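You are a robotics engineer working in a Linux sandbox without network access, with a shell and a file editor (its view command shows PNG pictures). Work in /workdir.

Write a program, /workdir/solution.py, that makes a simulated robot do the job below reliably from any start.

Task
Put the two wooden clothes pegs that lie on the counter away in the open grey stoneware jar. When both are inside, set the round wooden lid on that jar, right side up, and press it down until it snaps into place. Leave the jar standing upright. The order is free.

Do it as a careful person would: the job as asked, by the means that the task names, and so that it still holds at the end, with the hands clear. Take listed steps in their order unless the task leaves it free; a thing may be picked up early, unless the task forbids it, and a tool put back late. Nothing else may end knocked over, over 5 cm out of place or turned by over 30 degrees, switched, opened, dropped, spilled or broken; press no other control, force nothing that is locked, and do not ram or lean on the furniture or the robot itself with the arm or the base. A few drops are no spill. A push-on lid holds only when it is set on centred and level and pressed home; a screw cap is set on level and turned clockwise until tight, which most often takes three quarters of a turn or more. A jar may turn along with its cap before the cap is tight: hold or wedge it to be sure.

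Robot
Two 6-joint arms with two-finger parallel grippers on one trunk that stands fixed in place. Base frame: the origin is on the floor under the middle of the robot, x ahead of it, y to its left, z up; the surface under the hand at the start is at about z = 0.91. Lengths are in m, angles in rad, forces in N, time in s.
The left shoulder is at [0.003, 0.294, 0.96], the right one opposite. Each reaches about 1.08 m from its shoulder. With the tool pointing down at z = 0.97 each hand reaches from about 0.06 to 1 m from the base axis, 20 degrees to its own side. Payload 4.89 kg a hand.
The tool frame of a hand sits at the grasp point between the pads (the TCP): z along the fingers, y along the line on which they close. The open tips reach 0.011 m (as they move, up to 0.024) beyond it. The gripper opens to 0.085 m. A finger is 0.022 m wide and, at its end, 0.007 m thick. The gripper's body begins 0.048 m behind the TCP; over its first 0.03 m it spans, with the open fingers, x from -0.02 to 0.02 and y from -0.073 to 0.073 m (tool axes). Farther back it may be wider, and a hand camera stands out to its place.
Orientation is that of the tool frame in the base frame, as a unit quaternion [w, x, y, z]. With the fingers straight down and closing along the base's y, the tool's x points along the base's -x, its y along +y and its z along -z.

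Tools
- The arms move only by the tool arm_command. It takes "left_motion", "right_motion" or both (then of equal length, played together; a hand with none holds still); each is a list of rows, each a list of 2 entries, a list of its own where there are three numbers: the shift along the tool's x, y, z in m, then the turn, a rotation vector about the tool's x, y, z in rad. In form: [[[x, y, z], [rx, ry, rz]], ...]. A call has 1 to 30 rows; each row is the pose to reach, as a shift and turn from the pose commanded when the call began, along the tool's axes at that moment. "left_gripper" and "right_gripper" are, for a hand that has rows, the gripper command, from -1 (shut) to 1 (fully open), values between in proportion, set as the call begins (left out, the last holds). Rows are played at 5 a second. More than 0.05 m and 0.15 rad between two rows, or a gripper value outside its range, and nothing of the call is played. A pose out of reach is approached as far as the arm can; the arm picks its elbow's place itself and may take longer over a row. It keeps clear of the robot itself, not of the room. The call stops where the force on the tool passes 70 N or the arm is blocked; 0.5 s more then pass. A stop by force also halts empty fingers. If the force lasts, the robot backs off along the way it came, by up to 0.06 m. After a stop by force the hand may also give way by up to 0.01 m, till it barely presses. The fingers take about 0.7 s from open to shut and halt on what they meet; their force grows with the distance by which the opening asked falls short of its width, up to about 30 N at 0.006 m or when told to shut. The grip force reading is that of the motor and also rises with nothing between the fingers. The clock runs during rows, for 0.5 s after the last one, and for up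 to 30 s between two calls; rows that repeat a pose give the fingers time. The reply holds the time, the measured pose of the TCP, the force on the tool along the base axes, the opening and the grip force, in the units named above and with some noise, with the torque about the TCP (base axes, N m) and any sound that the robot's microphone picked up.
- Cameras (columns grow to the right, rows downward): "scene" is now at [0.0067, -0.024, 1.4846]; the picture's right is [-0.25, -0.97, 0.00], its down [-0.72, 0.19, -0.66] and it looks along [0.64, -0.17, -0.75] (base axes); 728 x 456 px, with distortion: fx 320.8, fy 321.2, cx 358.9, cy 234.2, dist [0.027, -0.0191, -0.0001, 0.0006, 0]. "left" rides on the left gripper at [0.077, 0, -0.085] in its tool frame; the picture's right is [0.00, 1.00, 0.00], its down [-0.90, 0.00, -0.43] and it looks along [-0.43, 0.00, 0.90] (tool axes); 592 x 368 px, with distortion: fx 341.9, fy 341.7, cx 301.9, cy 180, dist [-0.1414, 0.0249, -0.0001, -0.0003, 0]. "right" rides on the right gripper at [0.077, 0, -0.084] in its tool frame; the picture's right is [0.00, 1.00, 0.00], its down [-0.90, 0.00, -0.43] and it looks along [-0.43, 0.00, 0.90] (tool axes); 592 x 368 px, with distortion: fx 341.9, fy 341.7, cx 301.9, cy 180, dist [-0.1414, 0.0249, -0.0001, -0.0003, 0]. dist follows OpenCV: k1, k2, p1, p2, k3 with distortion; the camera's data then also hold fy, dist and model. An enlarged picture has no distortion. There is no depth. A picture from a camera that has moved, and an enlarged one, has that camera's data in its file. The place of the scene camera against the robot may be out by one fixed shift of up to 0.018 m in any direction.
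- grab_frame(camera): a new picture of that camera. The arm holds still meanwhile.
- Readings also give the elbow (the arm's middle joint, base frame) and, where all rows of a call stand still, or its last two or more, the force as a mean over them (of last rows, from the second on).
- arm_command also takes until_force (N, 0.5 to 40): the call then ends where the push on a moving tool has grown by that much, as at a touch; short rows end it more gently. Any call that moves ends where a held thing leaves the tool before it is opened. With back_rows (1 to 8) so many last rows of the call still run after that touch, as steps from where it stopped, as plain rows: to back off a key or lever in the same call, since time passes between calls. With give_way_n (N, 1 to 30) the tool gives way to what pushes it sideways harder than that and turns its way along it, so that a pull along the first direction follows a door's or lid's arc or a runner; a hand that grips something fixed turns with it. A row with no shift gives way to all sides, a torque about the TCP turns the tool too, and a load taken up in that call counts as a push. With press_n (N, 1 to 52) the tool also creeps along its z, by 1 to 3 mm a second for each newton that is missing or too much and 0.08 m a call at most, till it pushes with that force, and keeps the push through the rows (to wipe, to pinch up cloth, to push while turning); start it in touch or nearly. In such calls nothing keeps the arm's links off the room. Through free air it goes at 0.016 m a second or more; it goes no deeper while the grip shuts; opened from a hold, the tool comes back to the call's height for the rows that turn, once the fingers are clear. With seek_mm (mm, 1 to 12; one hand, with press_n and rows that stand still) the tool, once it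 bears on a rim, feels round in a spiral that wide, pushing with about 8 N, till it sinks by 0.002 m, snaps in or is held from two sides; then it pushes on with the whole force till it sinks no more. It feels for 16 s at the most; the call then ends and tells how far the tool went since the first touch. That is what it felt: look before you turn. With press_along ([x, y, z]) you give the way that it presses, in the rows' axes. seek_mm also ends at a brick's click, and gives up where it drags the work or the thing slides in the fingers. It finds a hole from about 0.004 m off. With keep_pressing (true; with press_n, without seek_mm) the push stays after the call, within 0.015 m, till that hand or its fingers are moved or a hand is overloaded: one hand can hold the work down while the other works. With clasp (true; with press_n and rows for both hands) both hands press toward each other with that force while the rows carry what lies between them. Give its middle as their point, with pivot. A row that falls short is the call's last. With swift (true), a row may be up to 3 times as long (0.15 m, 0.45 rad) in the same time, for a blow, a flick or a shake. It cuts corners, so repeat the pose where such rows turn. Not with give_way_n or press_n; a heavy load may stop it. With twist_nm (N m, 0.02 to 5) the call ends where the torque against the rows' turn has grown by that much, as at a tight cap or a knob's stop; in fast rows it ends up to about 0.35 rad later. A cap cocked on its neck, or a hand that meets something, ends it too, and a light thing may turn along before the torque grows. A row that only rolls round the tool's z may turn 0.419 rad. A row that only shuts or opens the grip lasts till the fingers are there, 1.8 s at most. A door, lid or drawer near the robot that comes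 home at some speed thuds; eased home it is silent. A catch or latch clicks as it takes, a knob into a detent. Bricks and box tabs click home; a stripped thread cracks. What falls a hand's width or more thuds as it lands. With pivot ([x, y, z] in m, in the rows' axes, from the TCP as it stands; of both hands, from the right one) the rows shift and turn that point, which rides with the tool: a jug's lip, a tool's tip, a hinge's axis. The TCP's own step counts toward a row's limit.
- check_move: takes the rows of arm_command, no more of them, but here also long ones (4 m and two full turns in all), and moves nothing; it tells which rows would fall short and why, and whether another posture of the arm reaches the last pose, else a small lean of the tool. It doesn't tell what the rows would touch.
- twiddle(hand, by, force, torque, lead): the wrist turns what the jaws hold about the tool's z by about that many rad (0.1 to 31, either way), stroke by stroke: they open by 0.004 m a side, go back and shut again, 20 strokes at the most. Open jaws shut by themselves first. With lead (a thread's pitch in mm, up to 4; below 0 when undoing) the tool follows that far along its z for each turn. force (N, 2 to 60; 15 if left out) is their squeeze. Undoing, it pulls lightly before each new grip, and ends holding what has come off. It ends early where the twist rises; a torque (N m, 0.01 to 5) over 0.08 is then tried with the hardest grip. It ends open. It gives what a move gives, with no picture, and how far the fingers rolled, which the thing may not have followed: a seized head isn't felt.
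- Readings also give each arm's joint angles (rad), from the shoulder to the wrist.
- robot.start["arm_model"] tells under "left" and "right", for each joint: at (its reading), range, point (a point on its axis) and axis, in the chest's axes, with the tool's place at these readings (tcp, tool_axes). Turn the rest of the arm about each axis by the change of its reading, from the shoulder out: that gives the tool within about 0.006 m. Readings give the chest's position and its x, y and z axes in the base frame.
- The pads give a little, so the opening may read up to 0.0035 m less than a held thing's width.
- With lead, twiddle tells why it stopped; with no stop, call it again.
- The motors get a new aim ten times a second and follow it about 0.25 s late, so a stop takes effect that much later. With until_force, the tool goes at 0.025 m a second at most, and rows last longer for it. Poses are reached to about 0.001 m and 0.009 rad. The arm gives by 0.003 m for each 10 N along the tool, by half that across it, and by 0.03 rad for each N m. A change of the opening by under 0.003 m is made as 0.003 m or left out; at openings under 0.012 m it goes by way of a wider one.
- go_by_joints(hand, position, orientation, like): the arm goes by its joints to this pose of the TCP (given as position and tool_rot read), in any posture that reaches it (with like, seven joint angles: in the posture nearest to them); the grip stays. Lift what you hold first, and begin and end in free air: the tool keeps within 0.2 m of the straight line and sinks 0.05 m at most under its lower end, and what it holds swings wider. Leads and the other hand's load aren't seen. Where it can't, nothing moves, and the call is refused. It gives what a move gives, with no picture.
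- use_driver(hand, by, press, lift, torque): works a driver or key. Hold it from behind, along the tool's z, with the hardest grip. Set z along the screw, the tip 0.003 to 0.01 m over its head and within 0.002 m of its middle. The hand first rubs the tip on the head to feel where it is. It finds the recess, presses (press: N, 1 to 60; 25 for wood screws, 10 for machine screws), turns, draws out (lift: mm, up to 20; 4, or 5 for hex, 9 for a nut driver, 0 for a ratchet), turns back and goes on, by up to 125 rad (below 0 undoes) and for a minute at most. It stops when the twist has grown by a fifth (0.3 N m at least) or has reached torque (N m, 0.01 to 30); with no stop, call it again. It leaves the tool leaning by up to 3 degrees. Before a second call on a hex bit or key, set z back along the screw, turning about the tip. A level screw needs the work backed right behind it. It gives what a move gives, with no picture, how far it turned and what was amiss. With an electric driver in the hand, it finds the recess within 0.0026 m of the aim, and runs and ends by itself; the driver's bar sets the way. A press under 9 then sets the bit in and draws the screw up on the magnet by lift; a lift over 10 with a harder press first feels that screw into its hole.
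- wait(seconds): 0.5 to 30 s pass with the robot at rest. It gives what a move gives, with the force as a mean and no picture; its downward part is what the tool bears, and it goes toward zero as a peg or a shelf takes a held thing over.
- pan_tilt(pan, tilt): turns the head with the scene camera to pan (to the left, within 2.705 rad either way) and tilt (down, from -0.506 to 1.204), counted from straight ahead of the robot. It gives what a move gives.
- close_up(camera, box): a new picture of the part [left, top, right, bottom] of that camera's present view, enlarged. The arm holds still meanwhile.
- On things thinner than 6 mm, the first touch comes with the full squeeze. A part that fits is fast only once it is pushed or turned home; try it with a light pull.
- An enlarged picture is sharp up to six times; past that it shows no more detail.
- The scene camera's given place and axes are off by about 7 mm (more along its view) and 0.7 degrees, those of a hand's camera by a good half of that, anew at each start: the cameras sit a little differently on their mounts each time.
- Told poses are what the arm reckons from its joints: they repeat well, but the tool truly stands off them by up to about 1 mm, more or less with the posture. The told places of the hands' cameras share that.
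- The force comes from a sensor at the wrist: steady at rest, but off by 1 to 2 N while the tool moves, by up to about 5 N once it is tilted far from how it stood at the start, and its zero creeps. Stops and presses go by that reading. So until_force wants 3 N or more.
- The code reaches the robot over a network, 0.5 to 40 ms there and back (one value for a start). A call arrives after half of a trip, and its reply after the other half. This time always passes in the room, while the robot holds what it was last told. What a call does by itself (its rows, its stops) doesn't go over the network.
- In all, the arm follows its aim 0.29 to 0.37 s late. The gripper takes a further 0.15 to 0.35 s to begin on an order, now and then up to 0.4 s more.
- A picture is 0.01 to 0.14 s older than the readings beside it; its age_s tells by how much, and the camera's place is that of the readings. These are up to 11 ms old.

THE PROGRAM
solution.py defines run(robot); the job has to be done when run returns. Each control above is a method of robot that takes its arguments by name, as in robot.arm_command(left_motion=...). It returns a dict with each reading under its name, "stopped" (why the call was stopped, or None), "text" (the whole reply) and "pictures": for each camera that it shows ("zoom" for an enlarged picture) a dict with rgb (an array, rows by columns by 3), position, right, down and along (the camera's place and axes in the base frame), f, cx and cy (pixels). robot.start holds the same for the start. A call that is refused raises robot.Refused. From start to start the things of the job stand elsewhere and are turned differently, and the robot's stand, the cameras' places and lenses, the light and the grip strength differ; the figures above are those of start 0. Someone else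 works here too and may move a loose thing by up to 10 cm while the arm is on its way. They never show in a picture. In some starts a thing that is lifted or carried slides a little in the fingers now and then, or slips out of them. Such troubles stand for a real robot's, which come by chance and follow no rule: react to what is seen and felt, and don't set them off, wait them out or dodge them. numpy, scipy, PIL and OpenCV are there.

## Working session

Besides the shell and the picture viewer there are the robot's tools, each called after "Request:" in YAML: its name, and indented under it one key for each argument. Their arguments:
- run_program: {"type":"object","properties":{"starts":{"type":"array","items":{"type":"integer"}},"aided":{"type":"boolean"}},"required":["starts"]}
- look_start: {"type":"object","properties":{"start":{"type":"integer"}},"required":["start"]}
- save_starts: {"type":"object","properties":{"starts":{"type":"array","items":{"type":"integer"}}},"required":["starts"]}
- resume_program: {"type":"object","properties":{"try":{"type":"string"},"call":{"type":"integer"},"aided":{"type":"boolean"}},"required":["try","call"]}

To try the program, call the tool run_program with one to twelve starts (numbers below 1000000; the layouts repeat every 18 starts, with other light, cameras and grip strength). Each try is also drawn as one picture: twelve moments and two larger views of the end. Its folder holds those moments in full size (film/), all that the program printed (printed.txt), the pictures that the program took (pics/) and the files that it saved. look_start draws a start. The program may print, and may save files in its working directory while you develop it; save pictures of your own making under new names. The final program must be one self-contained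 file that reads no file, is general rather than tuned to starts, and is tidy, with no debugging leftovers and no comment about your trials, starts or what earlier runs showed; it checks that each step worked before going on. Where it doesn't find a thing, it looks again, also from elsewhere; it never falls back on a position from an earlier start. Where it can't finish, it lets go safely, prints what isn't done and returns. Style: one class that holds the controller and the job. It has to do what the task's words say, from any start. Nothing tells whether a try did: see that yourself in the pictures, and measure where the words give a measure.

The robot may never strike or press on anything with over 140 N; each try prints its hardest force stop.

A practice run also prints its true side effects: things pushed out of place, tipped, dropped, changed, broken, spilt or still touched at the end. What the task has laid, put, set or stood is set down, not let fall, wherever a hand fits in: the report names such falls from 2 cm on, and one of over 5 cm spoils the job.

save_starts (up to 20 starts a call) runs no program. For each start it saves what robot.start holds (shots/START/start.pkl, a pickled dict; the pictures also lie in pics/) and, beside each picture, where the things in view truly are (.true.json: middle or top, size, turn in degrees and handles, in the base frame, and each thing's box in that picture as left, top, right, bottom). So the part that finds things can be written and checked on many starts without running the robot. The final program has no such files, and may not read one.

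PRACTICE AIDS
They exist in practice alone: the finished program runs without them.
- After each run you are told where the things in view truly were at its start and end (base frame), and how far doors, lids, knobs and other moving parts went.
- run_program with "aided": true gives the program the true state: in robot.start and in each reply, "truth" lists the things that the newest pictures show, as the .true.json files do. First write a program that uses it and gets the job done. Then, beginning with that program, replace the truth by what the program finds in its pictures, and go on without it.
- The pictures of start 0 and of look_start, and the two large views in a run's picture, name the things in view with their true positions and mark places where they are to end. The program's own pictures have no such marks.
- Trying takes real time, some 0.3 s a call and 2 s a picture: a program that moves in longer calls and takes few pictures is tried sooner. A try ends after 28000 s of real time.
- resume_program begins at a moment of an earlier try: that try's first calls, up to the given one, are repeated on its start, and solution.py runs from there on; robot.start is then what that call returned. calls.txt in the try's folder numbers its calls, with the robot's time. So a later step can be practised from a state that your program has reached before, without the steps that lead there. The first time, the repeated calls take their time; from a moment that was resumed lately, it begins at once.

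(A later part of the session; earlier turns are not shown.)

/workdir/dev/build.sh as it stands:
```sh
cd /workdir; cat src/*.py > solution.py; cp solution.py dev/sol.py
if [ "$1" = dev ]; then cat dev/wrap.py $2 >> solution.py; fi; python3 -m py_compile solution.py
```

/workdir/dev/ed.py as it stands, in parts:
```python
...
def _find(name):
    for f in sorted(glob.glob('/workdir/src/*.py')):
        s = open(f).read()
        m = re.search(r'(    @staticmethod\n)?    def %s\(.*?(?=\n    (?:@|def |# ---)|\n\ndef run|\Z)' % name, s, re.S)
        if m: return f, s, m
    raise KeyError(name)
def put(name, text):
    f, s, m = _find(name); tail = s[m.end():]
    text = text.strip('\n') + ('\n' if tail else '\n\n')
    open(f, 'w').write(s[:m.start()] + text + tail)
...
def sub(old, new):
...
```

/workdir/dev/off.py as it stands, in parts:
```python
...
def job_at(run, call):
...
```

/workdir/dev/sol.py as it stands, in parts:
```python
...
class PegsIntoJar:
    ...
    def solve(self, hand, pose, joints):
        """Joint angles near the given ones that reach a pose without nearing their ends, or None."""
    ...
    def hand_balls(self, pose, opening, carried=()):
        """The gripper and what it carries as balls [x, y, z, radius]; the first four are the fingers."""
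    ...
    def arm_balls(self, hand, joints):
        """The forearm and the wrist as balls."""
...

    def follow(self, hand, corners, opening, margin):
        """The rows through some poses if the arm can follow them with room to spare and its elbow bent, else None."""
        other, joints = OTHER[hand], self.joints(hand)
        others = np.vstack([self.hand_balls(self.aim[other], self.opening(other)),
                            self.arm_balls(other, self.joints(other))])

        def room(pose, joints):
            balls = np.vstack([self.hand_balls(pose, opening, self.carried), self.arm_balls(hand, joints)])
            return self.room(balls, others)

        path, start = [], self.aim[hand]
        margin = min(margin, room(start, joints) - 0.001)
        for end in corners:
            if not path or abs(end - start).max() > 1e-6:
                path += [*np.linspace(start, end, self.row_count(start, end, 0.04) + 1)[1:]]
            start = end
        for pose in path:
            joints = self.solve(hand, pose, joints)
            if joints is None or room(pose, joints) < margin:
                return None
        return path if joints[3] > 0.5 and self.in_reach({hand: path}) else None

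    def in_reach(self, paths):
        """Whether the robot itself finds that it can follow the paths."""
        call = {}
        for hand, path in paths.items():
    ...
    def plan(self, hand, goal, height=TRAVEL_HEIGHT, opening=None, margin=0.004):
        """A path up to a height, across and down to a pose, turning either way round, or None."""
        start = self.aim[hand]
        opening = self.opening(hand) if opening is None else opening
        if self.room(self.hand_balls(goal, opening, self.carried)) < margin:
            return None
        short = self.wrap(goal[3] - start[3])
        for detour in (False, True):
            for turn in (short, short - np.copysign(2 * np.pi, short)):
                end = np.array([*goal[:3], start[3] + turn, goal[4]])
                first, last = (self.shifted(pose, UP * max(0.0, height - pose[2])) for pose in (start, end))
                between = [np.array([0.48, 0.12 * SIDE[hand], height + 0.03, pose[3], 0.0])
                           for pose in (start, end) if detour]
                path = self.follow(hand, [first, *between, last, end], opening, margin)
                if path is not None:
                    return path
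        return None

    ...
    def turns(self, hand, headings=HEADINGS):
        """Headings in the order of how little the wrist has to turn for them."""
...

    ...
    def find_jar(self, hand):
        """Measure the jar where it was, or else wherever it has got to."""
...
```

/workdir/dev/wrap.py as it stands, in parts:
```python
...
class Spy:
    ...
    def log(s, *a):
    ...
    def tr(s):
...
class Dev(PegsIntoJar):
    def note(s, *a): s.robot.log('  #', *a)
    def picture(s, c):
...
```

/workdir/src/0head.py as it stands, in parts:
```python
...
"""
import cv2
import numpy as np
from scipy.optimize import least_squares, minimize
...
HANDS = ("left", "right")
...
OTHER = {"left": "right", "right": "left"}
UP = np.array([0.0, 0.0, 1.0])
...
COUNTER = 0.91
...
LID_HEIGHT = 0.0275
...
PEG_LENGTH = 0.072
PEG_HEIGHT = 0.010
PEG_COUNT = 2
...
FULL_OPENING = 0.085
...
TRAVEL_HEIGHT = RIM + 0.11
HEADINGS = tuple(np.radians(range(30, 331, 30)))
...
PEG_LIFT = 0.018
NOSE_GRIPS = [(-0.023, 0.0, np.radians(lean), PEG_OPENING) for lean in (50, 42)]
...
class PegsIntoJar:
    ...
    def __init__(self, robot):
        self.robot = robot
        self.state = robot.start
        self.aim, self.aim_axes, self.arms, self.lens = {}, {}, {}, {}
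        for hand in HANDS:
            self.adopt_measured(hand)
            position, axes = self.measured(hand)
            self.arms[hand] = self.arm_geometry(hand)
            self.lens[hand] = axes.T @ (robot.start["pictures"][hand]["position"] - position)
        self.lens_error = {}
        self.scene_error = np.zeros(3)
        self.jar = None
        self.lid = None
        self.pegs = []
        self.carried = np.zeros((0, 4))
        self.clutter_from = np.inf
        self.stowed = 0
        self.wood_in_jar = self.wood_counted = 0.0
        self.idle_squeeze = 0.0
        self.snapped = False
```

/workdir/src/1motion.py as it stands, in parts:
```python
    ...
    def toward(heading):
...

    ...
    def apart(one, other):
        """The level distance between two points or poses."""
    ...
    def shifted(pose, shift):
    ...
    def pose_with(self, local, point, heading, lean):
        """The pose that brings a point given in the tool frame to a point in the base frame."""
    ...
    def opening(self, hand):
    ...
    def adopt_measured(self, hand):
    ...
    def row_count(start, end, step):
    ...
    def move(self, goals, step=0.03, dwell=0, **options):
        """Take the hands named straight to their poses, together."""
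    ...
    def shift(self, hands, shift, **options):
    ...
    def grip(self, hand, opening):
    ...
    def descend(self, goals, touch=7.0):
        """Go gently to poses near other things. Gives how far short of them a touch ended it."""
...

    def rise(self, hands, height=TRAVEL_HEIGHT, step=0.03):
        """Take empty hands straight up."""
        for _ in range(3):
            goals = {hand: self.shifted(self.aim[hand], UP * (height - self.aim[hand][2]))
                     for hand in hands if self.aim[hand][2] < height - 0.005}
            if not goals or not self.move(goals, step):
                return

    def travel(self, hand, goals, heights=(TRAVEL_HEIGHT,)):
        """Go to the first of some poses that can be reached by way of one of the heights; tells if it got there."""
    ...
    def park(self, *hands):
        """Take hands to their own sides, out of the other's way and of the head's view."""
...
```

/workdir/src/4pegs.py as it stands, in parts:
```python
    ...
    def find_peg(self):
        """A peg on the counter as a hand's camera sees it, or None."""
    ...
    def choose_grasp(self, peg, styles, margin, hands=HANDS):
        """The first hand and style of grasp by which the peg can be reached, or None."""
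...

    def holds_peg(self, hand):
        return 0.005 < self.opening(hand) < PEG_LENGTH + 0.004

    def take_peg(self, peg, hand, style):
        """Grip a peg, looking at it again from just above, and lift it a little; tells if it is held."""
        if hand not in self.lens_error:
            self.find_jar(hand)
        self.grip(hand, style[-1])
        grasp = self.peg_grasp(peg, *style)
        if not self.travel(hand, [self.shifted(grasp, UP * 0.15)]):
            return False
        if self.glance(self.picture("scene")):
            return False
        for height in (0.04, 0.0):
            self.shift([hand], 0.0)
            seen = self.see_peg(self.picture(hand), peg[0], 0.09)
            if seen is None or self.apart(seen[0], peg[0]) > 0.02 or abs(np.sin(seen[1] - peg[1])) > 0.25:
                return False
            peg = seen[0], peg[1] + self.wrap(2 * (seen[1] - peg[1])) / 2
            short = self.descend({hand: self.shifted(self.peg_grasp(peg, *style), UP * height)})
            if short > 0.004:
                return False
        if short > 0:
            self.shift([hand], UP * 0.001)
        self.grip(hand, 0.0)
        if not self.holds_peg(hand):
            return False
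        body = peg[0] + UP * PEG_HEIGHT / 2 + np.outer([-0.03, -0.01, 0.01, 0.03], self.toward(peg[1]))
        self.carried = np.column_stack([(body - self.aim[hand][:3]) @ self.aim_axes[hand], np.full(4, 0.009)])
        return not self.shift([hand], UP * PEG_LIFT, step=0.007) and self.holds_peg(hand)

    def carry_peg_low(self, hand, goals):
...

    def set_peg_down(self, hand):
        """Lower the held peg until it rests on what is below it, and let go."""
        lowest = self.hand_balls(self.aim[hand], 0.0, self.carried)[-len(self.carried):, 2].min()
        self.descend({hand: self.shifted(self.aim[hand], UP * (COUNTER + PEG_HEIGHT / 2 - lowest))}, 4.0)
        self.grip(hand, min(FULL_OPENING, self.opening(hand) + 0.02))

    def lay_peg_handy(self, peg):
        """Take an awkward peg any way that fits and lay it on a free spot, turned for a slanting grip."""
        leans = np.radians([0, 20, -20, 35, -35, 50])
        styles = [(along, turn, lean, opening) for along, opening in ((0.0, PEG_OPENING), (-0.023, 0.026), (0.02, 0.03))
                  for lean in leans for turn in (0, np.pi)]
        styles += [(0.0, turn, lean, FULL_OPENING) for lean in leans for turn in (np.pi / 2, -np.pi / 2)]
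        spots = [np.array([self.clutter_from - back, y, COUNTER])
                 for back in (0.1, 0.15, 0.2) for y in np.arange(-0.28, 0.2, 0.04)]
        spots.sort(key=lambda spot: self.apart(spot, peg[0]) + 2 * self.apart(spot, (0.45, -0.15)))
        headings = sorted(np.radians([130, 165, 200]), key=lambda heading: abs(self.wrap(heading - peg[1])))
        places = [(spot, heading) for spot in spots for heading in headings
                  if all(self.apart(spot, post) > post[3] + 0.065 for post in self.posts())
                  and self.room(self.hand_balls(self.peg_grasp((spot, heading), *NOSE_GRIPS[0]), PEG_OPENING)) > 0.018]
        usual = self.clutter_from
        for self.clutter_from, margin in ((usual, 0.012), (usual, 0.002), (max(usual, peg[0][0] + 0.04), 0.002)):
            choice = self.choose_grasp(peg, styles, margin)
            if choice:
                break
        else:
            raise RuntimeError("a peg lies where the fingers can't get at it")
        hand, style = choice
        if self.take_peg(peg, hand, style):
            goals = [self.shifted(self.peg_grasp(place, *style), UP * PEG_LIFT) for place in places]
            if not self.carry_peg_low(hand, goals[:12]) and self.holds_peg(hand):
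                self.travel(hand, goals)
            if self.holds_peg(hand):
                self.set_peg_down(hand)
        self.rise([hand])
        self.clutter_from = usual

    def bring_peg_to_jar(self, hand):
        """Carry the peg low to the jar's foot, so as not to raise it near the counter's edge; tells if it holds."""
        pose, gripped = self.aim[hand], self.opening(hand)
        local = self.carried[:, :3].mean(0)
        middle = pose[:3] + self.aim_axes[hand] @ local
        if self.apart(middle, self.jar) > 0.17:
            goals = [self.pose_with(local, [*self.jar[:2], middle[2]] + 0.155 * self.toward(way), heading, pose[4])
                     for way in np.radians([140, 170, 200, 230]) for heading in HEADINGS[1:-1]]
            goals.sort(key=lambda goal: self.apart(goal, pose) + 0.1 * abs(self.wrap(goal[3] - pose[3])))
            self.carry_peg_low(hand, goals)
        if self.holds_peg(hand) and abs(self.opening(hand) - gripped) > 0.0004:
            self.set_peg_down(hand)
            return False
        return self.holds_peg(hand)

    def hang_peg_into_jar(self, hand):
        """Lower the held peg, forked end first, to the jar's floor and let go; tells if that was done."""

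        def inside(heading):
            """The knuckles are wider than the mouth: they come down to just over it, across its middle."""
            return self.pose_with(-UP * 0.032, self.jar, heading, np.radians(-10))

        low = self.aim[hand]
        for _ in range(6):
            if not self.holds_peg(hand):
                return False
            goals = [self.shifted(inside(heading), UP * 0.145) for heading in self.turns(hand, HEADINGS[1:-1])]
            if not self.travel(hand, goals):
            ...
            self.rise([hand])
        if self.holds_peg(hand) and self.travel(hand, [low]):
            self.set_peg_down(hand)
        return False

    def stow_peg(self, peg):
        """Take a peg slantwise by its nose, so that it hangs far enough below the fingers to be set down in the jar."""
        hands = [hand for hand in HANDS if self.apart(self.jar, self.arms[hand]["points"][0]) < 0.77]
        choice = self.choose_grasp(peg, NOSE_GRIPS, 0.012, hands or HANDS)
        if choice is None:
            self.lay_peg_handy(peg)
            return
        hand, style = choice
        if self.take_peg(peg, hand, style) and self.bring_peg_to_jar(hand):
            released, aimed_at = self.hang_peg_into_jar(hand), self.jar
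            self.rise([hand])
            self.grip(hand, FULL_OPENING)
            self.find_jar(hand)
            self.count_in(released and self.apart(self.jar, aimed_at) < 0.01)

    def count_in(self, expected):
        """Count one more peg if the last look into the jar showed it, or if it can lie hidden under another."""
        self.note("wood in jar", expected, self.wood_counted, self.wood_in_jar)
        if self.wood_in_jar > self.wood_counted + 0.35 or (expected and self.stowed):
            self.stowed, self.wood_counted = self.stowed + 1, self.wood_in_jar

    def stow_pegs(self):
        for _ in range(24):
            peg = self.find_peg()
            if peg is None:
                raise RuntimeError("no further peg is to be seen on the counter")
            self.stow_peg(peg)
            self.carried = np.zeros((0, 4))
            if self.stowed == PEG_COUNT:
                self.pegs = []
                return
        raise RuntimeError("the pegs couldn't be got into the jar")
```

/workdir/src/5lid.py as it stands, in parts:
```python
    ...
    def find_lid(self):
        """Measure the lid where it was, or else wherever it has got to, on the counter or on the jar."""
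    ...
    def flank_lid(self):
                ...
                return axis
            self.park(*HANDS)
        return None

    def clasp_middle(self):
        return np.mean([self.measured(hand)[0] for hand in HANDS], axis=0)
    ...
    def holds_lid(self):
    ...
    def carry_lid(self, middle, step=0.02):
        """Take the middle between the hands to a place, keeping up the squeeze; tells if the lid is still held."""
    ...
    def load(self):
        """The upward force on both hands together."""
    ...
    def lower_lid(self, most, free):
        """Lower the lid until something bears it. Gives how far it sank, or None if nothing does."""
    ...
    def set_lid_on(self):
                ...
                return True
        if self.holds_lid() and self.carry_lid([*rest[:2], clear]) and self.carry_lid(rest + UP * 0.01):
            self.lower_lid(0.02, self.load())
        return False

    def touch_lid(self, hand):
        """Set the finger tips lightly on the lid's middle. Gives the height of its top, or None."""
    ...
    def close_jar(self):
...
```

```bash
cd /workdir && cat > /tmp/t1.py <<'E'
import sys; sys.path.insert(0,'/workdir/dev')
from off import *
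j=job_at('017_start16',123)
j.jar=np.array([0.5525,0.0277,1.032]); j.lid=np.array([0.46,0.25,0.9375]); j.clutter_from=0.5533
hand='right'
print(j.aim, j.joints(hand), j.arms[hand]['range'])
peg=(np.array([0.41,-0.025,0.91+0.018]), np.radians(89+180))
body = peg[0] + UP * PEG_HEIGHT / 2 + np.outer([-0.03, -0.01, 0.01, 0.03], j.toward(peg[1]))
j.carried = np.column_stack([(body - j.aim[hand][:3]) @ j.aim_axes[hand], np.full(4, 0.009)])
def inside(h): return j.pose_with(-UP*0.032,j.jar,h,np.radians(-10))
of=j.follow
def follow(hand,corners,opening,margin):
    other, joints = OTHER[hand], j.joints(hand)
    others = np.vstack([j.hand_balls(j.aim[other], j.opening(other)), j.arm_balls(other, j.joints(other))])
    def room(pose, joints):
        return j.room(np.vstack([j.hand_balls(pose, opening, j.carried), j.arm_balls(hand, joints)]), others)
    path, start = [], j.aim[hand]
    margin = min(margin, room(start, joints) - 0.001)
    for end in corners:
        if not path or abs(end - start).max() > 1e-6:
            path += [*np.linspace(start, end, j.row_count(start, end, 0.04) + 1)[1:]]
        start = end
    for i,pose in enumerate(path):
        q=joints
        joints = j.solve(hand, pose, joints)
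        if joints is None: print('  ik',i,len(path),pose,q); return None
        if room(pose, joints) < margin: print('  room',i,len(path),pose,room(pose,joints)); return None
    print('ok', joints); return path
j.follow=follow
for h in j.turns(hand,HEADINGS[1:-1])[:3]:
    print(np.degrees(h)); j.plan(hand,j.shifted(inside(h),UP*0.145))
E
python3 /tmp/t1.py
```

```text
{'left': array([0.4202, 0.3301, 1.2796, 1.5708, 0.    ]), 'right': array([ 0.4071,  0.0159,  0.953 , -1.5708,  0.8703])} [ 0.871  0.637  0.     1.258  1.159  2.086 -0.497] [[-2.9671  2.9671]
 [-1.6581  1.9548]
 [ 0.      0.    ]
 [ 0.0349  2.8623]
 [-1.1519  4.7648]
 [-2.9671  2.9671]
 [-3.0543  3.0543]]
270.0
  room 4 14 [ 0.4071  0.0159  1.142  -1.5708  0.8703] 0.00264465826657026
  room 4 54 [ 0.4071  0.0159  1.142  -1.5708  0.8703] 0.00264465826657026
  room 4 17 [ 0.4071  0.0159  1.142  -1.5708  0.8703] 0.00264465826657026
  room 4 66 [ 0.4071  0.0159  1.142  -1.5708  0.8703] 0.00264465826657026
239.99999999999997
  room 4 14 [ 0.4071  0.0159  1.142  -1.5708  0.8703] 0.00264465826657026
  room 4 51 [ 0.4071  0.0159  1.142  -1.5708  0.8703] 0.00264465826657026
  room 4 22 [ 0.4071  0.0159  1.142  -1.5708  0.8703] 0.00264465826657026
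  room 4 62 [ 0.4071  0.0159  1.142  -1.5708  0.8703] 0.00264465826657026
300.0
  room 4 14 [ 0.4071  0.0159  1.142  -1.5708  0.8703] 0.00264465826657026
  room 4 51 [ 0.4071  0.0159  1.142  -1.5708  0.8703] 0.00264465826657026
  room 4 22 [ 0.4071  0.0159  1.142  -1.5708  0.8703] 0.00264465826657026
  room 4 62 [ 0.4071  0.0159  1.142  -1.5708  0.8703] 0.00264465826657026
```

```bash
cd /workdir && cp -r src src_017 && cat > /tmp/e1.py <<'E'
import sys; sys.path.insert(0,'/workdir/dev')
from ed import *
sub('''    @staticmethod
    def axes(heading, lean):''','''    @staticmethod
    def raised(pose, height):
        return np.array([*pose[:2], max(pose[2], height), *pose[3:]])

    @staticmethod
    def axes(heading, lean):''')
put('rise','''
    def rise(self, hands, height=TRAVEL_HEIGHT, step=0.03):
        """Take empty hands straight up."""
        for _ in range(3):
            goals = {hand: self.raised(self.aim[hand], height) for hand in hands if self.aim[hand][2] < height - 0.005}
            if not goals or not self.move(goals, step):
                return
''')
put('follow','''
    def follow(self, hand, corners, opening, margin):
        """The rows through some poses, or None unless they leave room, a bent elbow and a free way up at the end."""
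        other, joints = OTHER[hand], self.joints(hand)
        others = np.vstack([self.hand_balls(self.aim[other], self.opening(other)),
                            self.arm_balls(other, self.joints(other))])

        def room(pose, joints):
            balls = np.vstack([self.hand_balls(pose, opening, self.carried[hand]), self.arm_balls(hand, joints)])
            return self.room(balls, others)

        path, start = [], self.aim[hand]
        margin = min(margin, room(start, joints) - 0.001)
        for end in corners:
            if not path or abs(end - start).max() > 1e-6:
                path += [*np.linspace(start, end, self.row_count(start, end, 0.04) + 1)[1:]]
            start = end
        elbows = []
        for pose in [*path, *np.linspace(start, self.raised(start, TRAVEL_HEIGHT), 6)[1:]]:
            joints = self.solve(hand, pose, joints)
            if joints is None or room(pose, joints) < margin:
                return None
            elbows.append(joints[3])
        return path if elbows[len(path) - 1] > 0.5 and self.in_reach({hand: path}) else None
''')
sub("self.hand_balls(goal, opening, self.carried)) < margin","self.hand_balls(goal, opening, self.carried[hand])) < margin")
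sub('''                first, last = (self.shifted(pose, UP * max(0.0, height - pose[2])) for pose in (start, end))
''','')
sub('''                path = self.follow(hand, [first, *between, last, end], opening, margin)
''','''                corners = [self.raised(start, height), *between, self.raised(end, height), end]
                path = self.follow(hand, corners, opening, margin)
''')
sub('''        self.carried = np.zeros((0, 4))
        self.clutter_from''','''        self.carried = {hand: [] for hand in HANDS}
        self.clutter_from''')
sub('''        self.carried = np.zeros((0, 4))
        if abs''','''        self.carried[hand] = []
        if abs''')
put('holds_peg','''
    def holds_peg(self, hand):
        return bool(self.carried[hand]) and 0.005 < self.opening(hand) < PEG_LENGTH + 0.004
''')
sub('''        if not self.holds_peg(hand):
            return False
        body = peg[0]''','''        body = peg[0]''')
sub('''        self.carried = np.column_stack([(body - self.aim[hand][:3]) @ self.aim_axes[hand], np.full(4, 0.009)])
        return not self.shift([hand], UP * PEG_LIFT, step=0.007) and self.holds_peg(hand)
''','''        self.carried[hand] = [[*local, 0.009] for local in (body - self.aim[hand][:3]) @ self.aim_axes[hand]]
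        return self.holds_peg(hand) and not self.shift([hand], UP * PEG_LIFT, step=0.007) and self.holds_peg(hand)
''')
put('set_peg_down','''
    def set_peg_down(self, hand):
        """If the hand holds a peg, lower that until it rests on what is below it, and let go."""
        if self.holds_peg(hand):
            lowest = self.aim[hand][2] + min(self.aim_axes[hand][2] @ ball[:3] for ball in self.carried[hand])
            self.descend({hand: self.shifted(self.aim[hand], UP * (COUNTER + PEG_HEIGHT / 2 - lowest))}, 4.0)
            self.grip(hand, min(FULL_OPENING, self.opening(hand) + 0.02))
        self.carried[hand] = []
''')
sub('''            if self.holds_peg(hand):
                self.set_peg_down(hand)
        self.rise([hand])
        self.clutter_from = usual''','''        self.set_peg_down(hand)
        self.rise([hand])
        self.clutter_from = usual''')
sub("local = self.carried[:, :3].mean(0)","local = np.mean(self.carried[hand], axis=0)[:3]")
sub('''        if self.holds_peg(hand) and abs(self.opening(hand) - gripped) > 0.0004:
            self.set_peg_down(hand)
            return False
        return self.holds_peg(hand)
''','''        return self.holds_peg(hand) and abs(self.opening(hand) - gripped) < 0.0004
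''')
sub('''        low = self.aim[hand]
        for _ in range(6):''','''        for _ in range(6):''')
sub('''        if self.holds_peg(hand) and self.travel(hand, [low]):
            self.set_peg_down(hand)
''','')
put('stow_peg','''
    def stow_peg(self, peg):
        """Take a peg slantwise by its nose, so that it hangs far enough below the fingers to be set down in the jar."""
        hands = [hand for hand in HANDS if self.apart(self.jar, self.arms[hand]["points"][0]) < 0.77]
        choice = self.choose_grasp(peg, NOSE_GRIPS, 0.012, hands or HANDS)
        if choice is None:
            self.lay_peg_handy(peg)
            return
        hand, style = choice
        if not (self.take_peg(peg, hand, style) and self.bring_peg_to_jar(hand)):
            self.set_peg_down(hand)
            return
        low = self.aim[hand].copy()
        try:
            released = self.hang_peg_into_jar(hand)
        finally:
            if self.holds_peg(hand):
                self.travel(hand, [low])
            self.set_peg_down(hand)
        aimed_at = self.jar
        self.rise([hand])
        self.grip(hand, FULL_OPENING)
        self.find_jar(hand)
        self.count_in(released and self.apart(self.jar, aimed_at) < 0.01)
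''')
sub('''            self.carried = np.zeros((0, 4))
''','')
sub('''        if self.holds_lid() and self.carry_lid([*rest[:2], clear]) and self.carry_lid(rest + UP * 0.01):
            self.lower_lid(0.02, self.load())
''','''        if self.holds_lid() and self.carry_lid([*rest[:2], clear]):
            self.carry_lid(rest + UP * 0.01)
        self.lower_lid(self.clasp_middle()[2] - rest[2] + 0.01, self.load())
''')
E
python3 /tmp/e1.py && grep -n "carried" src/*.py && sh dev/build.sh dev && echo built
```

```text
src/0head.py:62:        self.carried = {hand: [] for hand in HANDS}
src/1motion.py:109:        self.carried[hand] = []
src/2plan.py:35:    def hand_balls(self, pose, opening, carried=()):
src/2plan.py:42:                            [-0.043, 0, -0.09, 0.02], [-0.043, 0, -0.115, 0.02], *carried])
src/2plan.py:84:            balls = np.vstack([self.hand_balls(pose, opening, self.carried[hand]), self.arm_balls(hand, joints)])
src/2plan.py:116:        if self.room(self.hand_balls(goal, opening, self.carried[hand])) < margin:
src/4pegs.py:49:        return bool(self.carried[hand]) and 0.005 < self.opening(hand) < PEG_LENGTH + 0.004
src/4pegs.py:74:        self.carried[hand] = [[*local, 0.009] for local in (body - self.aim[hand][:3]) @ self.aim_axes[hand]]
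src/4pegs.py:84:            lowest = self.aim[hand][2] + min(self.aim_axes[hand][2] @ ball[:3] for ball in self.carried[hand])
src/4pegs.py:87:        self.carried[hand] = []
src/4pegs.py:121:        local = np.mean(self.carried[hand], axis=0)[:3]
built
```

```bash
cd /workdir && cat > /tmp/e2.py <<'E'
import sys; sys.path.insert(0,'/workdir/dev')
from ed import *
put('stow_pegs','''
    def stow_pegs(self):
        for _ in range(24):
            peg = self.find_peg()
            if peg:
                self.stow_peg(peg)
            elif self.stowed and self.wood_in_jar > self.wood_counted + 0.08:
                self.count_in(True)
            else:
                raise RuntimeError("no further peg is to be seen on the counter")
            if self.stowed == PEG_COUNT:
                self.pegs = []
                return
        raise RuntimeError("the pegs couldn't be got into the jar")
''')
sub('''        self.park(*HANDS)


def run''','''        with suppress(RuntimeError, self.robot.Refused):
            self.park(*HANDS)


def run''')
sub('import cv2\n','from contextlib import suppress\n\nimport cv2\n')
E
python3 /tmp/e2.py && sh dev/build.sh dev && tail -22 src/4pegs.py
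```

```text
        self.count_in(released and self.apart(self.jar, aimed_at) < 0.01)

    def count_in(self, expected):
        """Count one more peg if the last look into the jar showed it, or if it can lie hidden under another."""
        self.note("wood in jar", expected, self.wood_counted, self.wood_in_jar)
        if self.wood_in_jar > self.wood_counted + 0.35 or (expected and self.stowed):
            self.stowed, self.wood_counted = self.stowed + 1, self.wood_in_jar

    def stow_pegs(self):
        for _ in range(24):
            peg = self.find_peg()
            if peg:
                self.stow_peg(peg)
            elif self.stowed and self.wood_in_jar > self.wood_counted + 0.08:
                self.count_in(True)
            else:
                raise RuntimeError("no further peg is to be seen on the counter")
            if self.stowed == PEG_COUNT:
                self.pegs = []
                return
        raise RuntimeError("the pegs couldn't be got into the jar")
```

Request:
run_program:
  starts: [16,18,19,20,21,22,23,24,25,26]
  aided: true

```text
start 16: the program ran to its end; ended at 294 s after 212 calls; force stops 0; side effects: none; picture: runs/018_start16/film.png
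truly, at the start (base frame, m): clothes peg middle [0.418, 0.034, 0.915], turned -175.0 degrees; clothes peg middle [0.246, -0.188, 0.915], turned 97.0 degrees; stoneware jar middle [0.551, 0.029, 0.971], turned 11.0 degrees; clothes peg leg middle [0.414, 0.026, 0.915], turned to -0.0 degrees (shut 0.0, open 16.0); clothes peg leg middle [0.238, -0.184, 0.915], turned to -0.0 degrees (shut 0.0, open 16.0); lid middle [0.46, 0.25, 0.924], turned -90.0 degrees
truly, at the end (base frame, m): stoneware jar middle [0.552, 0.022, 0.971], turned 11.0 degrees; kitchen scale tare button middle [0.568, -0.471, 0.929], slid to -0.0 (shut 0.0, open 0.002); lid middle [0.552, 0.022, 1.036], turned -90.0 degrees; kitchen scale middle [0.65, -0.41, 0.919], turned -86.0 degrees; rag middle [0.668, 0.332, 0.915], its own corners [[0.525, 0.409, 0.911], [0.624, 0.195, 0.911], [0.775, 0.239, 0.924], [0.586, 0.381, 0.914]], 61% lying open; radish seed dish middle [0.68, -0.24, 0.933], turned -90.0 degrees
truly, parts that move: clothes peg leg turns from 0 (shut) to 16 (open) degrees: -0 at the start, -0 to -0 on the way, -0 at the end; clothes peg leg turns from 0 (shut) to 16 (open) degrees: -0 at the start, -0 to -0 on the way, -0 at the end; kitchen scale tare button slides from 0 (shut) to 2 (open) mm: -0 at the start, -0 to -0 on the way, -0 at the end; clothes peg leg turns from 0 (shut) to 16 (open) degrees: -0 at the start, -0 to -0 on the way, -0 at the end; seed cupboard drawer slides from 0 (shut) to 475 (open) mm: 0 at the start, 0 to 0 on the way, 0 at the end; clothes peg leg turns from 0 (shut) to 16 (open) degrees: -0 at the start, -0 to -0 on the way, -0 at the end; clothes peg leg turns from 0 (shut) to 16 (open) degrees: -0 at the start, -0 to -0 on the way, -0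 at the end; clothes peg leg turns from 0 (shut) to 16 (open) degrees: -0 at the start, -0 to -0 on the way, -0 at the end
Done: both pegs are in the jar and its lid has snapped into place.

start 18: the program ran to its end; ended at 281 s after 207 calls; force stops 0; side effects: none; picture: runs/018_start18/film.png
truly, at the start (base frame, m): clothes peg middle [0.465, 0.02, 0.915], turned -70.0 degrees; clothes peg middle [0.424, -0.381, 0.915], turned 47.0 degrees; stoneware jar middle [0.618, -0.01, 0.971], turned 55.0 degrees; clothes peg leg middle [0.473, 0.018, 0.915], turned to -0.0 degrees (shut 0.0, open 16.0); lid middle [0.51, 0.2, 0.924], turned -90.0 degrees; clothes peg leg middle [0.421, -0.372, 0.915], turned to -0.0 degrees (shut 0.0, open 16.0)
truly, at the end (base frame, m): stoneware jar middle [0.621, -0.016, 0.971], turned 53.0 degrees; lid middle [0.621, -0.016, 1.036], turned -90.0 degrees; kitchen scale tare button middle [0.618, -0.521, 0.929], slid to -0.0 (shut 0.0, open 0.002)
truly, parts that move: clothes peg leg turns from 0 (shut) to 16 (open) degrees: -0 at the start, -0 to -0 on the way, -0 at the end; clothes peg leg turns from 0 (shut) to 16 (open) degrees: -0 at the start, -0 to -0 on the way, -0 at the end; clothes peg leg turns from 0 (shut) to 16 (open) degrees: -0 at the start, -0 to -0 on the way, -0 at the end; kitchen scale tare button slides from 0 (shut) to 2 (open) mm: -0 at the start, -0 to -0 on the way, -0 at the end; seed cupboard drawer slides from 0 (shut) to 475 (open) mm: 0 at the start, 0 to 0 on the way, 0 at the end; clothes peg leg turns from 0 (shut) to 16 (open) degrees: -0 at the start, -0 to -0 on the way, -0 at the end; clothes peg leg turns from 0 (shut) to 16 (open) degrees: -0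 at the start, -0 to -0 on the way, -0 at the end; clothes peg leg turns from 0 (shut) to 16 (open) degrees: -0 at the start, -0 to -0 on the way, -0 at the end
Done: both pegs are in the jar and its lid has snapped into place.

start 19: the program ran to its end; ended at 275 s after 200 calls; force stops 0; side effects: none; picture: runs/018_start19/film.png
truly, at the start (base frame, m): clothes peg middle [0.501, 0.055, 0.915], turned 9.0 degrees; clothes peg middle [0.45, -0.24, 0.915], turned 31.0 degrees; stoneware jar middle [0.63, 0.074, 0.971], turned -102.0 degrees; lid middle [0.51, 0.25, 0.924], turned -90.0 degrees; clothes peg leg middle [0.504, 0.063, 0.915], turned to -0.0 degrees (shut 0.0, open 16.0); rag middle [0.718, 0.332, 0.915], its own corners [[0.575, 0.409, 0.911], [0.674, 0.195, 0.911], [0.825, 0.239, 0.924], [0.636, 0.381, 0.914]], 61% lying open; radish seed pouch middle [0.82, 0.214, 0.973]; clothes peg leg middle [0.45, -0.231, 0.915], turned to -0.0 degrees (shut 0.0, open 16.0)
truly, at the end (base frame, m): stoneware jar middle [0.631, 0.07, 0.971], turned -103.0 degrees; lid middle [0.631, 0.07, 1.036], turned -89.0 degrees; kitchen scale tare button middle [0.618, -0.471, 0.929], slid to -0.0 (shut 0.0, open 0.002)
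truly, parts that move: clothes peg leg turns from 0 (shut) to 16 (open) degrees: -0 at the start, -0 to -0 on the way, -0 at the end; clothes peg leg turns from 0 (shut) to 16 (open) degrees: -0 at the start, -0 to -0 on the way, -0 at the end; clothes peg leg turns from 0 (shut) to 16 (open) degrees: -0 at the start, -0 to -0 on the way, -0 at the end; kitchen scale tare button slides from 0 (shut) to 2 (open) mm: -0 at the start, -0 to -0 on the way, -0 at the end; seed cupboard drawer slides from 0 (shut) to 475 (open) mm: 0 at the start, 0 to 0 on the way, 0 at the end; clothes peg leg turns from 0 (shut) to 16 (open) degrees: -0 at the start, -0 to -0 on the way, -0 at the end; clothes peg leg turns from 0 (shut) to 16 (open) degrees: -0 at the start, -0 to -0 on the way, -0 at the end; clothes peg leg turns from 0 (shut) to 16 (open) degrees: -0 at the start, -0 to -0 on the way, -0 at the end
Done: both pegs are in the jar and its lid has snapped into place.

start 20: the program ran to its end; ended at 273 s after 212 calls; force stops 0; side effects: none; picture: runs/018_start20/film.png
truly, at the start (base frame, m): clothes peg middle [0.338, -0.27, 0.915], turned -112.0 degrees; clothes peg middle [0.302, -0.118, 0.915], turned -61.0 degrees; stoneware jar middle [0.594, 0.02, 0.971], turned 91.0 degrees; lid middle [0.46, 0.15, 0.924], turned -90.0 degrees; clothes peg leg middle [0.311, -0.118, 0.915], turned to -0.0 degrees (shut 0.0, open 16.0); clothes peg leg middle [0.343, -0.277, 0.915], turned to -0.0 degrees (shut 0.0, open 16.0)
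truly, at the end (base frame, m): stoneware jar middle [0.593, 0.014, 0.971], turned 90.0 degrees; radish seed dish middle [0.68, -0.34, 0.933], turned -90.0 degrees; lid middle [0.593, 0.014, 1.036], turned -89.0 degrees; kitchen scale tare button middle [0.568, -0.571, 0.929], slid to -0.0 (shut 0.0, open 0.002)
truly, parts that move: clothes peg leg turns from 0 (shut) to 16 (open) degrees: -0 at the start, -0 to -0 on the way, -0 at the end; clothes peg leg turns from 0 (shut) to 16 (open) degrees: -0 at the start, -0 to -0 on the way, -0 at the end; clothes peg leg turns from 0 (shut) to 16 (open) degrees: -0 at the start, -0 to -0 on the way, -0 at the end; seed cupboard drawer slides from 0 (shut) to 475 (open) mm: 0 at the start, 0 to 0 on the way, 0 at the end; clothes peg leg turns from 0 (shut) to 16 (open) degrees: -0 at the start, -0 to -0 on the way, -0 at the end; clothes peg leg turns from 0 (shut) to 16 (open) degrees: -0 at the start, -0 to -0 on the way, -0 at the end; clothes peg leg turns from 0 (shut) to 16 (open) degrees: -0 at the start, -0 to -0 on the way, -0 at the end; clothes peg leg turns from 0 (shut) to 16 (open) degrees: -0 at the start, -0 to -0 on the way, -0 at the end
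Done: both pegs are in the jar and its lid has snapped into place.

start 21: the program ran to its end; ended at 260 s after 202 calls; force stops 0; side effects: none; picture: runs/018_start21/film.png
truly, at the start (base frame, m): clothes peg middle [0.298, -0.362, 0.915], turned -47.0 degrees; clothes peg middle [0.289, -0.225, 0.915], turned 56.0 degrees; stoneware jar middle [0.558, -0.006, 0.971], turned 100.0 degrees; lid middle [0.46, 0.15, 0.924], turned -90.0 degrees; clothes peg leg middle [0.285, -0.217, 0.915], turned to -0.0 degrees (shut 0.0, open 16.0); clothes peg leg middle [0.307, -0.36, 0.915], turned to -0.0 degrees (shut 0.0, open 16.0)
truly, at the end (base frame, m): stoneware jar middle [0.556, -0.013, 0.971], turned 98.0 degrees; lid middle [0.556, -0.013, 1.036], turned -91.0 degrees; radish seed dish middle [0.68, -0.34, 0.933], turned -90.0 degrees
truly, parts that move: clothes peg leg turns from 0 (shut) to 16 (open) degrees: -0 at the start, -0 to -0 on the way, -0 at the end; clothes peg leg turns from 0 (shut) to 16 (open) degrees: -0 at the start, -0 to -0 on the way, -0 at the end; clothes peg leg turns from 0 (shut) to 16 (open) degrees: -0 at the start, -0 to -0 on the way, -0 at the end; seed cupboard drawer slides from 0 (shut) to 475 (open) mm: 0 at the start, 0 to 0 on the way, 0 at the end; clothes peg leg turns from 0 (shut) to 16 (open) degrees: -0 at the start, -0 to -0 on the way, -0 at the end; clothes peg leg turns from 0 (shut) to 16 (open) degrees: -0 at the start, -0 to -0 on the way, -0 at the end; clothes peg leg turns from 0 (shut) to 16 (open) degrees: -0 at the start, -0 to -0 on the way, -0 at the end; clothes peg leg turns from 0 (shut) to 16 (open) degrees: -0 at the start, -0 to -0 on the way, -0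 at the end
Done: both pegs are in the jar and its lid has snapped into place.

start 22: the program ran to its end; ended at 240 s after 177 calls; force stops 0; side effects: none; picture: runs/018_start22/film.png
truly, at the start (base frame, m): clothes peg middle [0.456, -0.43, 0.915], turned -102.0 degrees; clothes peg middle [0.308, -0.231, 0.915], turned -74.0 degrees; stoneware jar middle [0.621, -0.069, 0.971], turned 151.0 degrees; lid middle [0.51, 0.15, 0.924], turned -90.0 degrees; clothes peg leg middle [0.317, -0.233, 0.915], turned to -0.0 degrees (shut 0.0, open 16.0)
truly, at the end (base frame, m): stoneware jar middle [0.622, -0.075, 0.971], turned 150.0 degrees; lid middle [0.622, -0.075, 1.036], turned -90.0 degrees
truly, parts that move: clothes peg leg turns from 0 (shut) to 16 (open) degrees: -0 at the start, -0 to -0 on the way, -0 at the end; clothes peg leg turns from 0 (shut) to 16 (open) degrees: -0 at the start, -0 to -0 on the way, -0 at the end; clothes peg leg turns from 0 (shut) to 16 (open) degrees: -0 at the start, -0 to -0 on the way, -0 at the end; seed cupboard drawer slides from 0 (shut) to 475 (open) mm: 0 at the start, 0 to 0 on the way, 0 at the end; clothes peg leg turns from 0 (shut) to 16 (open) degrees: -0 at the start, -0 to -0 on the way, -0 at the end; clothes peg leg turns from 0 (shut) to 16 (open) degrees: -0 at the start, -0 to -0 on the way, -0 at the end; clothes peg leg turns from 0 (shut) to 16 (open) degrees: -0 at the start, -0 to -0 on the way, -0 at the end; clothes peg leg turns from 0 (shut) to 16 (open) degrees: -0 at the start, -0 to -0 on the way, -0 at the end
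Done: both pegs are in the jar and its lid has snapped into place.

start 23: the program ran to its end; ended at 324 s after 247 calls; force stops 0; side effects: none; picture: runs/018_start23/film.png
truly, at the start (base frame, m): clothes peg middle [0.482, -0.072, 0.915], turned 76.0 degrees; clothes peg middle [0.355, -0.074, 0.915], turned 117.0 degrees; stoneware jar middle [0.588, 0.049, 0.971], turned 90.0 degrees; lid middle [0.46, 0.2, 0.924], turned -90.0 degrees; clothes peg leg middle [0.347, -0.074, 0.915], turned to -0.0 degrees (shut 0.0, open 16.0); clothes peg leg middle [0.475, -0.066, 0.915], turned to -0.0 degrees (shut 0.0, open 16.0)
truly, at the end (base frame, m): stoneware jar middle [0.589, 0.046, 0.971], turned 88.0 degrees; lid middle [0.589, 0.046, 1.036], turned -91.0 degrees; kitchen scale tare button middle [0.568, -0.521, 0.929], slid to -0.0 (shut 0.0, open 0.002); radish seed dish middle [0.68, -0.29, 0.933], turned -90.0 degrees; kitchen scale middle [0.65, -0.46, 0.919], turned -86.0 degrees; rag middle [0.668, 0.282, 0.915], its own corners [[0.525, 0.359, 0.911], [0.624, 0.145, 0.911], [0.775, 0.189, 0.924], [0.586, 0.331, 0.914]], 61% lying open
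truly, parts that move: clothes peg leg turns from 0 (shut) to 16 (open) degrees: -0 at the start, -0 to -0 on the way, -0 at the end; clothes peg leg turns from 0 (shut) to 16 (open) degrees: -0 at the start, -0 to -0 on the way, -0 at the end; kitchen scale tare button slides from 0 (shut) to 2 (open) mm: -0 at the start, -0 to -0 on the way, -0 at the end; seed cupboard drawer slides from 0 (shut) to 475 (open) mm: 0 at the start, 0 to 0 on the way, 0 at the end; clothes peg leg turns from 0 (shut) to 16 (open) degrees: -0 at the start, -0 to -0 on the way, -0 at the end; right crockery cupboard door turns from 0 (shut) to 108 (open) degrees: 0 at the start, 0 to 0 on the way, 0 at the end; clothes peg leg turns from 0 (shut) to 16 (open) degrees: -0 at the start, -0 to -0 on the way, -0 at the end; clothes peg leg turns from 0 (shut) to 16 (open) degrees: -0 at the start, -0 to -0 on the way, -0 at the end
Done: both pegs are in the jar and its lid has snapped into place.

start 24: the program ran to its end; ended at 255 s after 208 calls; force stops 0; side effects: none; picture: runs/018_start24/film.png
truly, at the start (base frame, m): clothes peg middle [0.36, -0.109, 0.915], turned -60.0 degrees; clothes peg middle [0.257, -0.216, 0.915], turned -114.0 degrees; stoneware jar middle [0.558, -0.018, 0.971], turned 31.0 degrees; lid middle [0.46, 0.15, 0.924], turned -90.0 degrees; clothes peg leg middle [0.262, -0.223, 0.915], turned to -0.0 degrees (shut 0.0, open 16.0); clothes peg leg middle [0.369, -0.109, 0.915], turned to -0.0 degrees (shut 0.0, open 16.0)
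truly, at the end (base frame, m): stoneware jar middle [0.556, -0.025, 0.971], turned 32.0 degrees; lid middle [0.556, -0.025, 1.036], turned -89.0 degrees; radish seed dish middle [0.68, -0.34, 0.933], turned -90.0 degrees; kitchen scale tare button middle [0.568, -0.571, 0.929], slid to -0.0 (shut 0.0, open 0.002)
truly, parts that move: clothes peg leg turns from 0 (shut) to 16 (open) degrees: -0 at the start, -0 to -0 on the way, -0 at the end; clothes peg leg turns from 0 (shut) to 16 (open) degrees: -0 at the start, -0 to -0 on the way, -0 at the end; clothes peg leg turns from 0 (shut) to 16 (open) degrees: -0 at the start, -0 to -0 on the way, -0 at the end; seed cupboard drawer slides from 0 (shut) to 475 (open) mm: 0 at the start, 0 to 0 on the way, 0 at the end; clothes peg leg turns from 0 (shut) to 16 (open) degrees: -0 at the start, -0 to -0 on the way, -0 at the end; clothes peg leg turns from 0 (shut) to 16 (open) degrees: -0 at the start, -0 to -0 on the way, -0 at the end; clothes peg leg turns from 0 (shut) to 16 (open) degrees: -0 at the start, -0 to -0 on the way, -0 at the end; clothes peg leg turns from 0 (shut) to 16 (open) degrees: -0 at the start, -0 to -0 on the way, -0 at the end
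Done: both pegs are in the jar and its lid has snapped into place.

start 25: the program ran to its end; ended at 238 s after 180 calls; force stops 0; side effects: none; picture: runs/018_start25/film.png
truly, at the start (base frame, m): clothes peg middle [0.386, -0.013, 0.915], turned -127.0 degrees; clothes peg middle [0.403, -0.293, 0.915], turned -8.0 degrees; stoneware jar middle [0.571, -0.014, 0.971], turned -122.0 degrees; clothes peg leg middle [0.409, -0.286, 0.915], turned to -0.0 degrees (shut 0.0, open 16.0); lid middle [0.46, 0.15, 0.924], turned -90.0 degrees; clothes peg leg middle [0.389, -0.021, 0.915], turned to -0.0 degrees (shut 0.0, open 16.0); radish seed dish middle [0.68, -0.34, 0.933], turned -90.0 degrees
truly, at the end (base frame, m): stoneware jar middle [0.572, -0.018, 0.971], turned -124.0 degrees; lid middle [0.572, -0.018, 1.036], turned -90.0 degrees; radish seed dish middle [0.68, -0.34, 0.933], turned -90.0 degrees; kitchen scale tare button middle [0.568, -0.571, 0.929], slid to -0.0 (shut 0.0, open 0.002)
truly, parts that move: clothes peg leg turns from 0 (shut) to 16 (open) degrees: -0 at the start, -0 to -0 on the way, -0 at the end; clothes peg leg turns from 0 (shut) to 16 (open) degrees: -0 at the start, -0 to -0 on the way, -0 at the end; clothes peg leg turns from 0 (shut) to 16 (open) degrees: -0 at the start, -0 to -0 on the way, -0 at the end; seed cupboard drawer slides from 0 (shut) to 475 (open) mm: 0 at the start, 0 to 0 on the way, 0 at the end; kitchen scale tare button slides from 0 (shut) to 2 (open) mm: -0 at the start, -0 to -0 on the way, -0 at the end; clothes peg leg turns from 0 (shut) to 16 (open) degrees: -0 at the start, -0 to -0 on the way, -0 at the end; clothes peg leg turns from 0 (shut) to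 16 (open) degrees: -0 at the start, -0 to -0 on the way, -0 at the end; clothes peg leg turns from 0 (shut) to 16 (open) degrees: -0 at the start, -0 to -0 on the way, -0 at the end
Done: both pegs are in the jar and its lid has snapped into place.

start 26: the program ran to its end; ended at 253 s after 184 calls; force stops 0; side effects: none; picture: runs/018_start26/film.png
truly, at the start (base frame, m): clothes peg middle [0.398, 0.08, 0.915], turned -74.0 degrees; clothes peg middle [0.378, -0.031, 0.915], turned -176.0 degrees; stoneware jar middle [0.56, -0.03, 0.971], turned -104.0 degrees; lid middle [0.46, 0.2, 0.924], turned -90.0 degrees; clothes peg leg middle [0.374, -0.039, 0.915], turned to -0.0 degrees (shut 0.0, open 16.0); clothes peg leg middle [0.407, 0.078, 0.915], turned to -0.0 degrees (shut 0.0, open 16.0)
truly, at the end (base frame, m): stoneware jar middle [0.562, -0.035, 0.971], turned -105.0 degrees; lid middle [0.562, -0.035, 1.036], turned -90.0 degrees; kitchen scale tare button middle [0.568, -0.521, 0.929], slid to -0.0 (shut 0.0, open 0.002); radish seed dish middle [0.68, -0.29, 0.933], turned -90.0 degrees; kitchen scale middle [0.65, -0.46, 0.919], turned -86.0 degrees; rag middle [0.668, 0.282, 0.915], its own corners [[0.525, 0.359, 0.911], [0.624, 0.145, 0.911], [0.775, 0.189, 0.924], [0.586, 0.331, 0.914]], 61% lying open
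truly, parts that move: clothes peg leg turns from 0 (shut) to 16 (open) degrees: -0 at the start, -0 to -0 on the way, -0 at the end; clothes peg leg turns from 0 (shut) to 16 (open) degrees: -0 at the start, -0 to -0 on the way, -0 at the end; kitchen scale tare button slides from 0 (shut) to 2 (open) mm: -0 at the start, -0 to -0 on the way, -0 at the end; clothes peg leg turns from 0 (shut) to 16 (open) degrees: -0 at the start, -0 to -0 on the way, -0 at the end; seed cupboard drawer slides from 0 (shut) to 475 (open) mm: 0 at the start, 0 to 0 on the way, 0 at the end; right crockery cupboard door turns from 0 (shut) to 108 (open) degrees: 0 at the start, 0 to 0 on the way, 0 at the end; clothes peg leg turns from 0 (shut) to 16 (open) degrees: -0 at the start, -0 to -0 on the way, -0 at the end; clothes peg leg turns from 0 (shut) to 16 (open) degrees: -0 at the start, -0 to -0 on the way, -0 at the end
Done: both pegs are in the jar and its lid has snapped into place.
```

```bash
cd /workdir && cat > dev/odd.py <<'E'
"""One line a run: only what is out of the ordinary."""
import sys, glob, re, numpy as np
for d in sorted(glob.glob('/workdir/runs/%s*' % sys.argv[1])):
    L = open(d + '/log.txt').read().splitlines(); out = []
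    lastlid = lastjar = None
    for l in L:
        n = re.match(r'\[(\d+)', l); n = n.group(1) if n else '?'
        if 'left the tool' in l: out.append('SLIP@' + n)
        if 'thud' in l: out.append('thud@' + n)
        if 'blocked' in l or 'passes' in l: out.append('BLOCK@' + n)
        m = re.search(r'\] (take_peg|bring_peg_to_jar|hang_peg_into_jar|clasp_lid|set_lid_on|press_lid|carry_peg_low)( \w+)? -> False', l)
        if m: out.append('no:' + m.group(1) + '@' + n)
        m = re.search(r'\] (lay_peg_handy|drag_lid|jog_lid_in)', l)
        if m: out.append(m.group(1) + '@' + n)
        if 'take_peg left -> True' in l: out.append('left@' + n)
        if 'find_peg -> None' in l: out.append('NOPEG@' + n)
        if 'Traceback' in l: out.append('CRASH')
        m = re.search(r'wood in jar (\w+) \S+ (\S+)', l)
        if m: out.append('w%s%.2f' % (m.group(1)[0], float(m.group(2))))
        m = re.search(r'# (sank|touch|pressed) (\S+)', l)
        if m: out.append('%s %s' % (m.group(1), m.group(2) if m.group(2) == 'None' else '%.1f' % (1000 * float(m.group(2)))))
        m = re.search(r'\| jar \[(\S+), (\S+),', l) or re.search(r'TRUE jar \[(\S+), (\S+),', l)
        if m:
            p = np.array(m.groups(), float)
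            if lastjar is not None and np.linalg.norm(p - lastjar) > 0.012: out.append('JARMOVED%.0f@%s' % (1000 * np.linalg.norm(p - lastjar), n))
            lastjar = p
    print(d.split('_start')[1], ' '.join(out))
E
python3 dev/odd.py 018; ls runs/018_start16 | grep -v pkl
```

```text
16 no:take_peg@38 left@78 wT1.00 wT2.00 sank 4.2 touch 2.4 pressed 1.0
18 lay_peg_handy@45 wT0.98 wT1.47 sank 3.2 touch 1.2 pressed -0.1 SLIP@203
19 wT1.02 lay_peg_handy@76 wT1.35 sank 1.9 touch 1.6 pressed 0.6
20 wT0.80 lay_peg_handy@88 wT1.41 sank 2.5 touch 2.6 pressed 1.2
21 wT0.97 no:take_peg@75 wT1.76 sank 1.5 touch 1.9 pressed 0.5 SLIP@198
22 wT0.93 wT1.42 sank 0.8 touch 1.9 pressed 0.4
23 no:take_peg@38 no:bring_peg_to_jar@61 wT1.03 lay_peg_handy@123 wT2.06 sank 3.0 touch 0.7 pressed -0.1
24 wT0.94 lay_peg_handy@84 wT1.64 sank 2.7 touch 2.1 pressed 1.2
25 wT0.98 wT1.80 sank 2.5 touch 1.9 pressed 0.6
26 wT1.05 wT2.03 sank 2.3 touch 2.1 pressed 0.9
calls.txt
film
film.png
log.txt
pics
printed.txt
solution.py
```

```bash
cd /workdir && cat > dev/tA.py <<'E'

def TEST(job):
    """Drag the lid 10 cm somewhere, forget that, and close the jar."""
    job.find_jar("right"); job.clutter_from = job.jar[0]
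    job.find_jar("left"); job.find_lid(); job.lid[2] = COUNTER + LID_HEIGHT
    old = job.lid.copy()
    rng = np.random.default_rng(int(abs(job.robot.start["left_position"][0]) * 1e4))
    while True:
        way = 0.1 * job.toward(rng.uniform(0, 2 * np.pi))
        if min(job.apart(old + way * s, job.jar) for s in (0.5, 0.75, 1)) > 0.125 and (old + way)[0] < job.jar[0] - 0.04: break
    job.note("DRAG", way)
    job.touch_lid("left")
    job.shift(["left"], way, step=0.006, press_n=8); job.adopt_measured("left"); job.rise(["left"]); job.park("left")
    job.picture("scene"); job.note("NOW", old + way, job.robot.tr())
    job.grip("left", FULL_OPENING)
    job.stowed = 2
    job.close_jar(); job.park(*HANDS); print("ok")
E
sh dev/build.sh dev dev/tA.py
```

```text
(no output)
```

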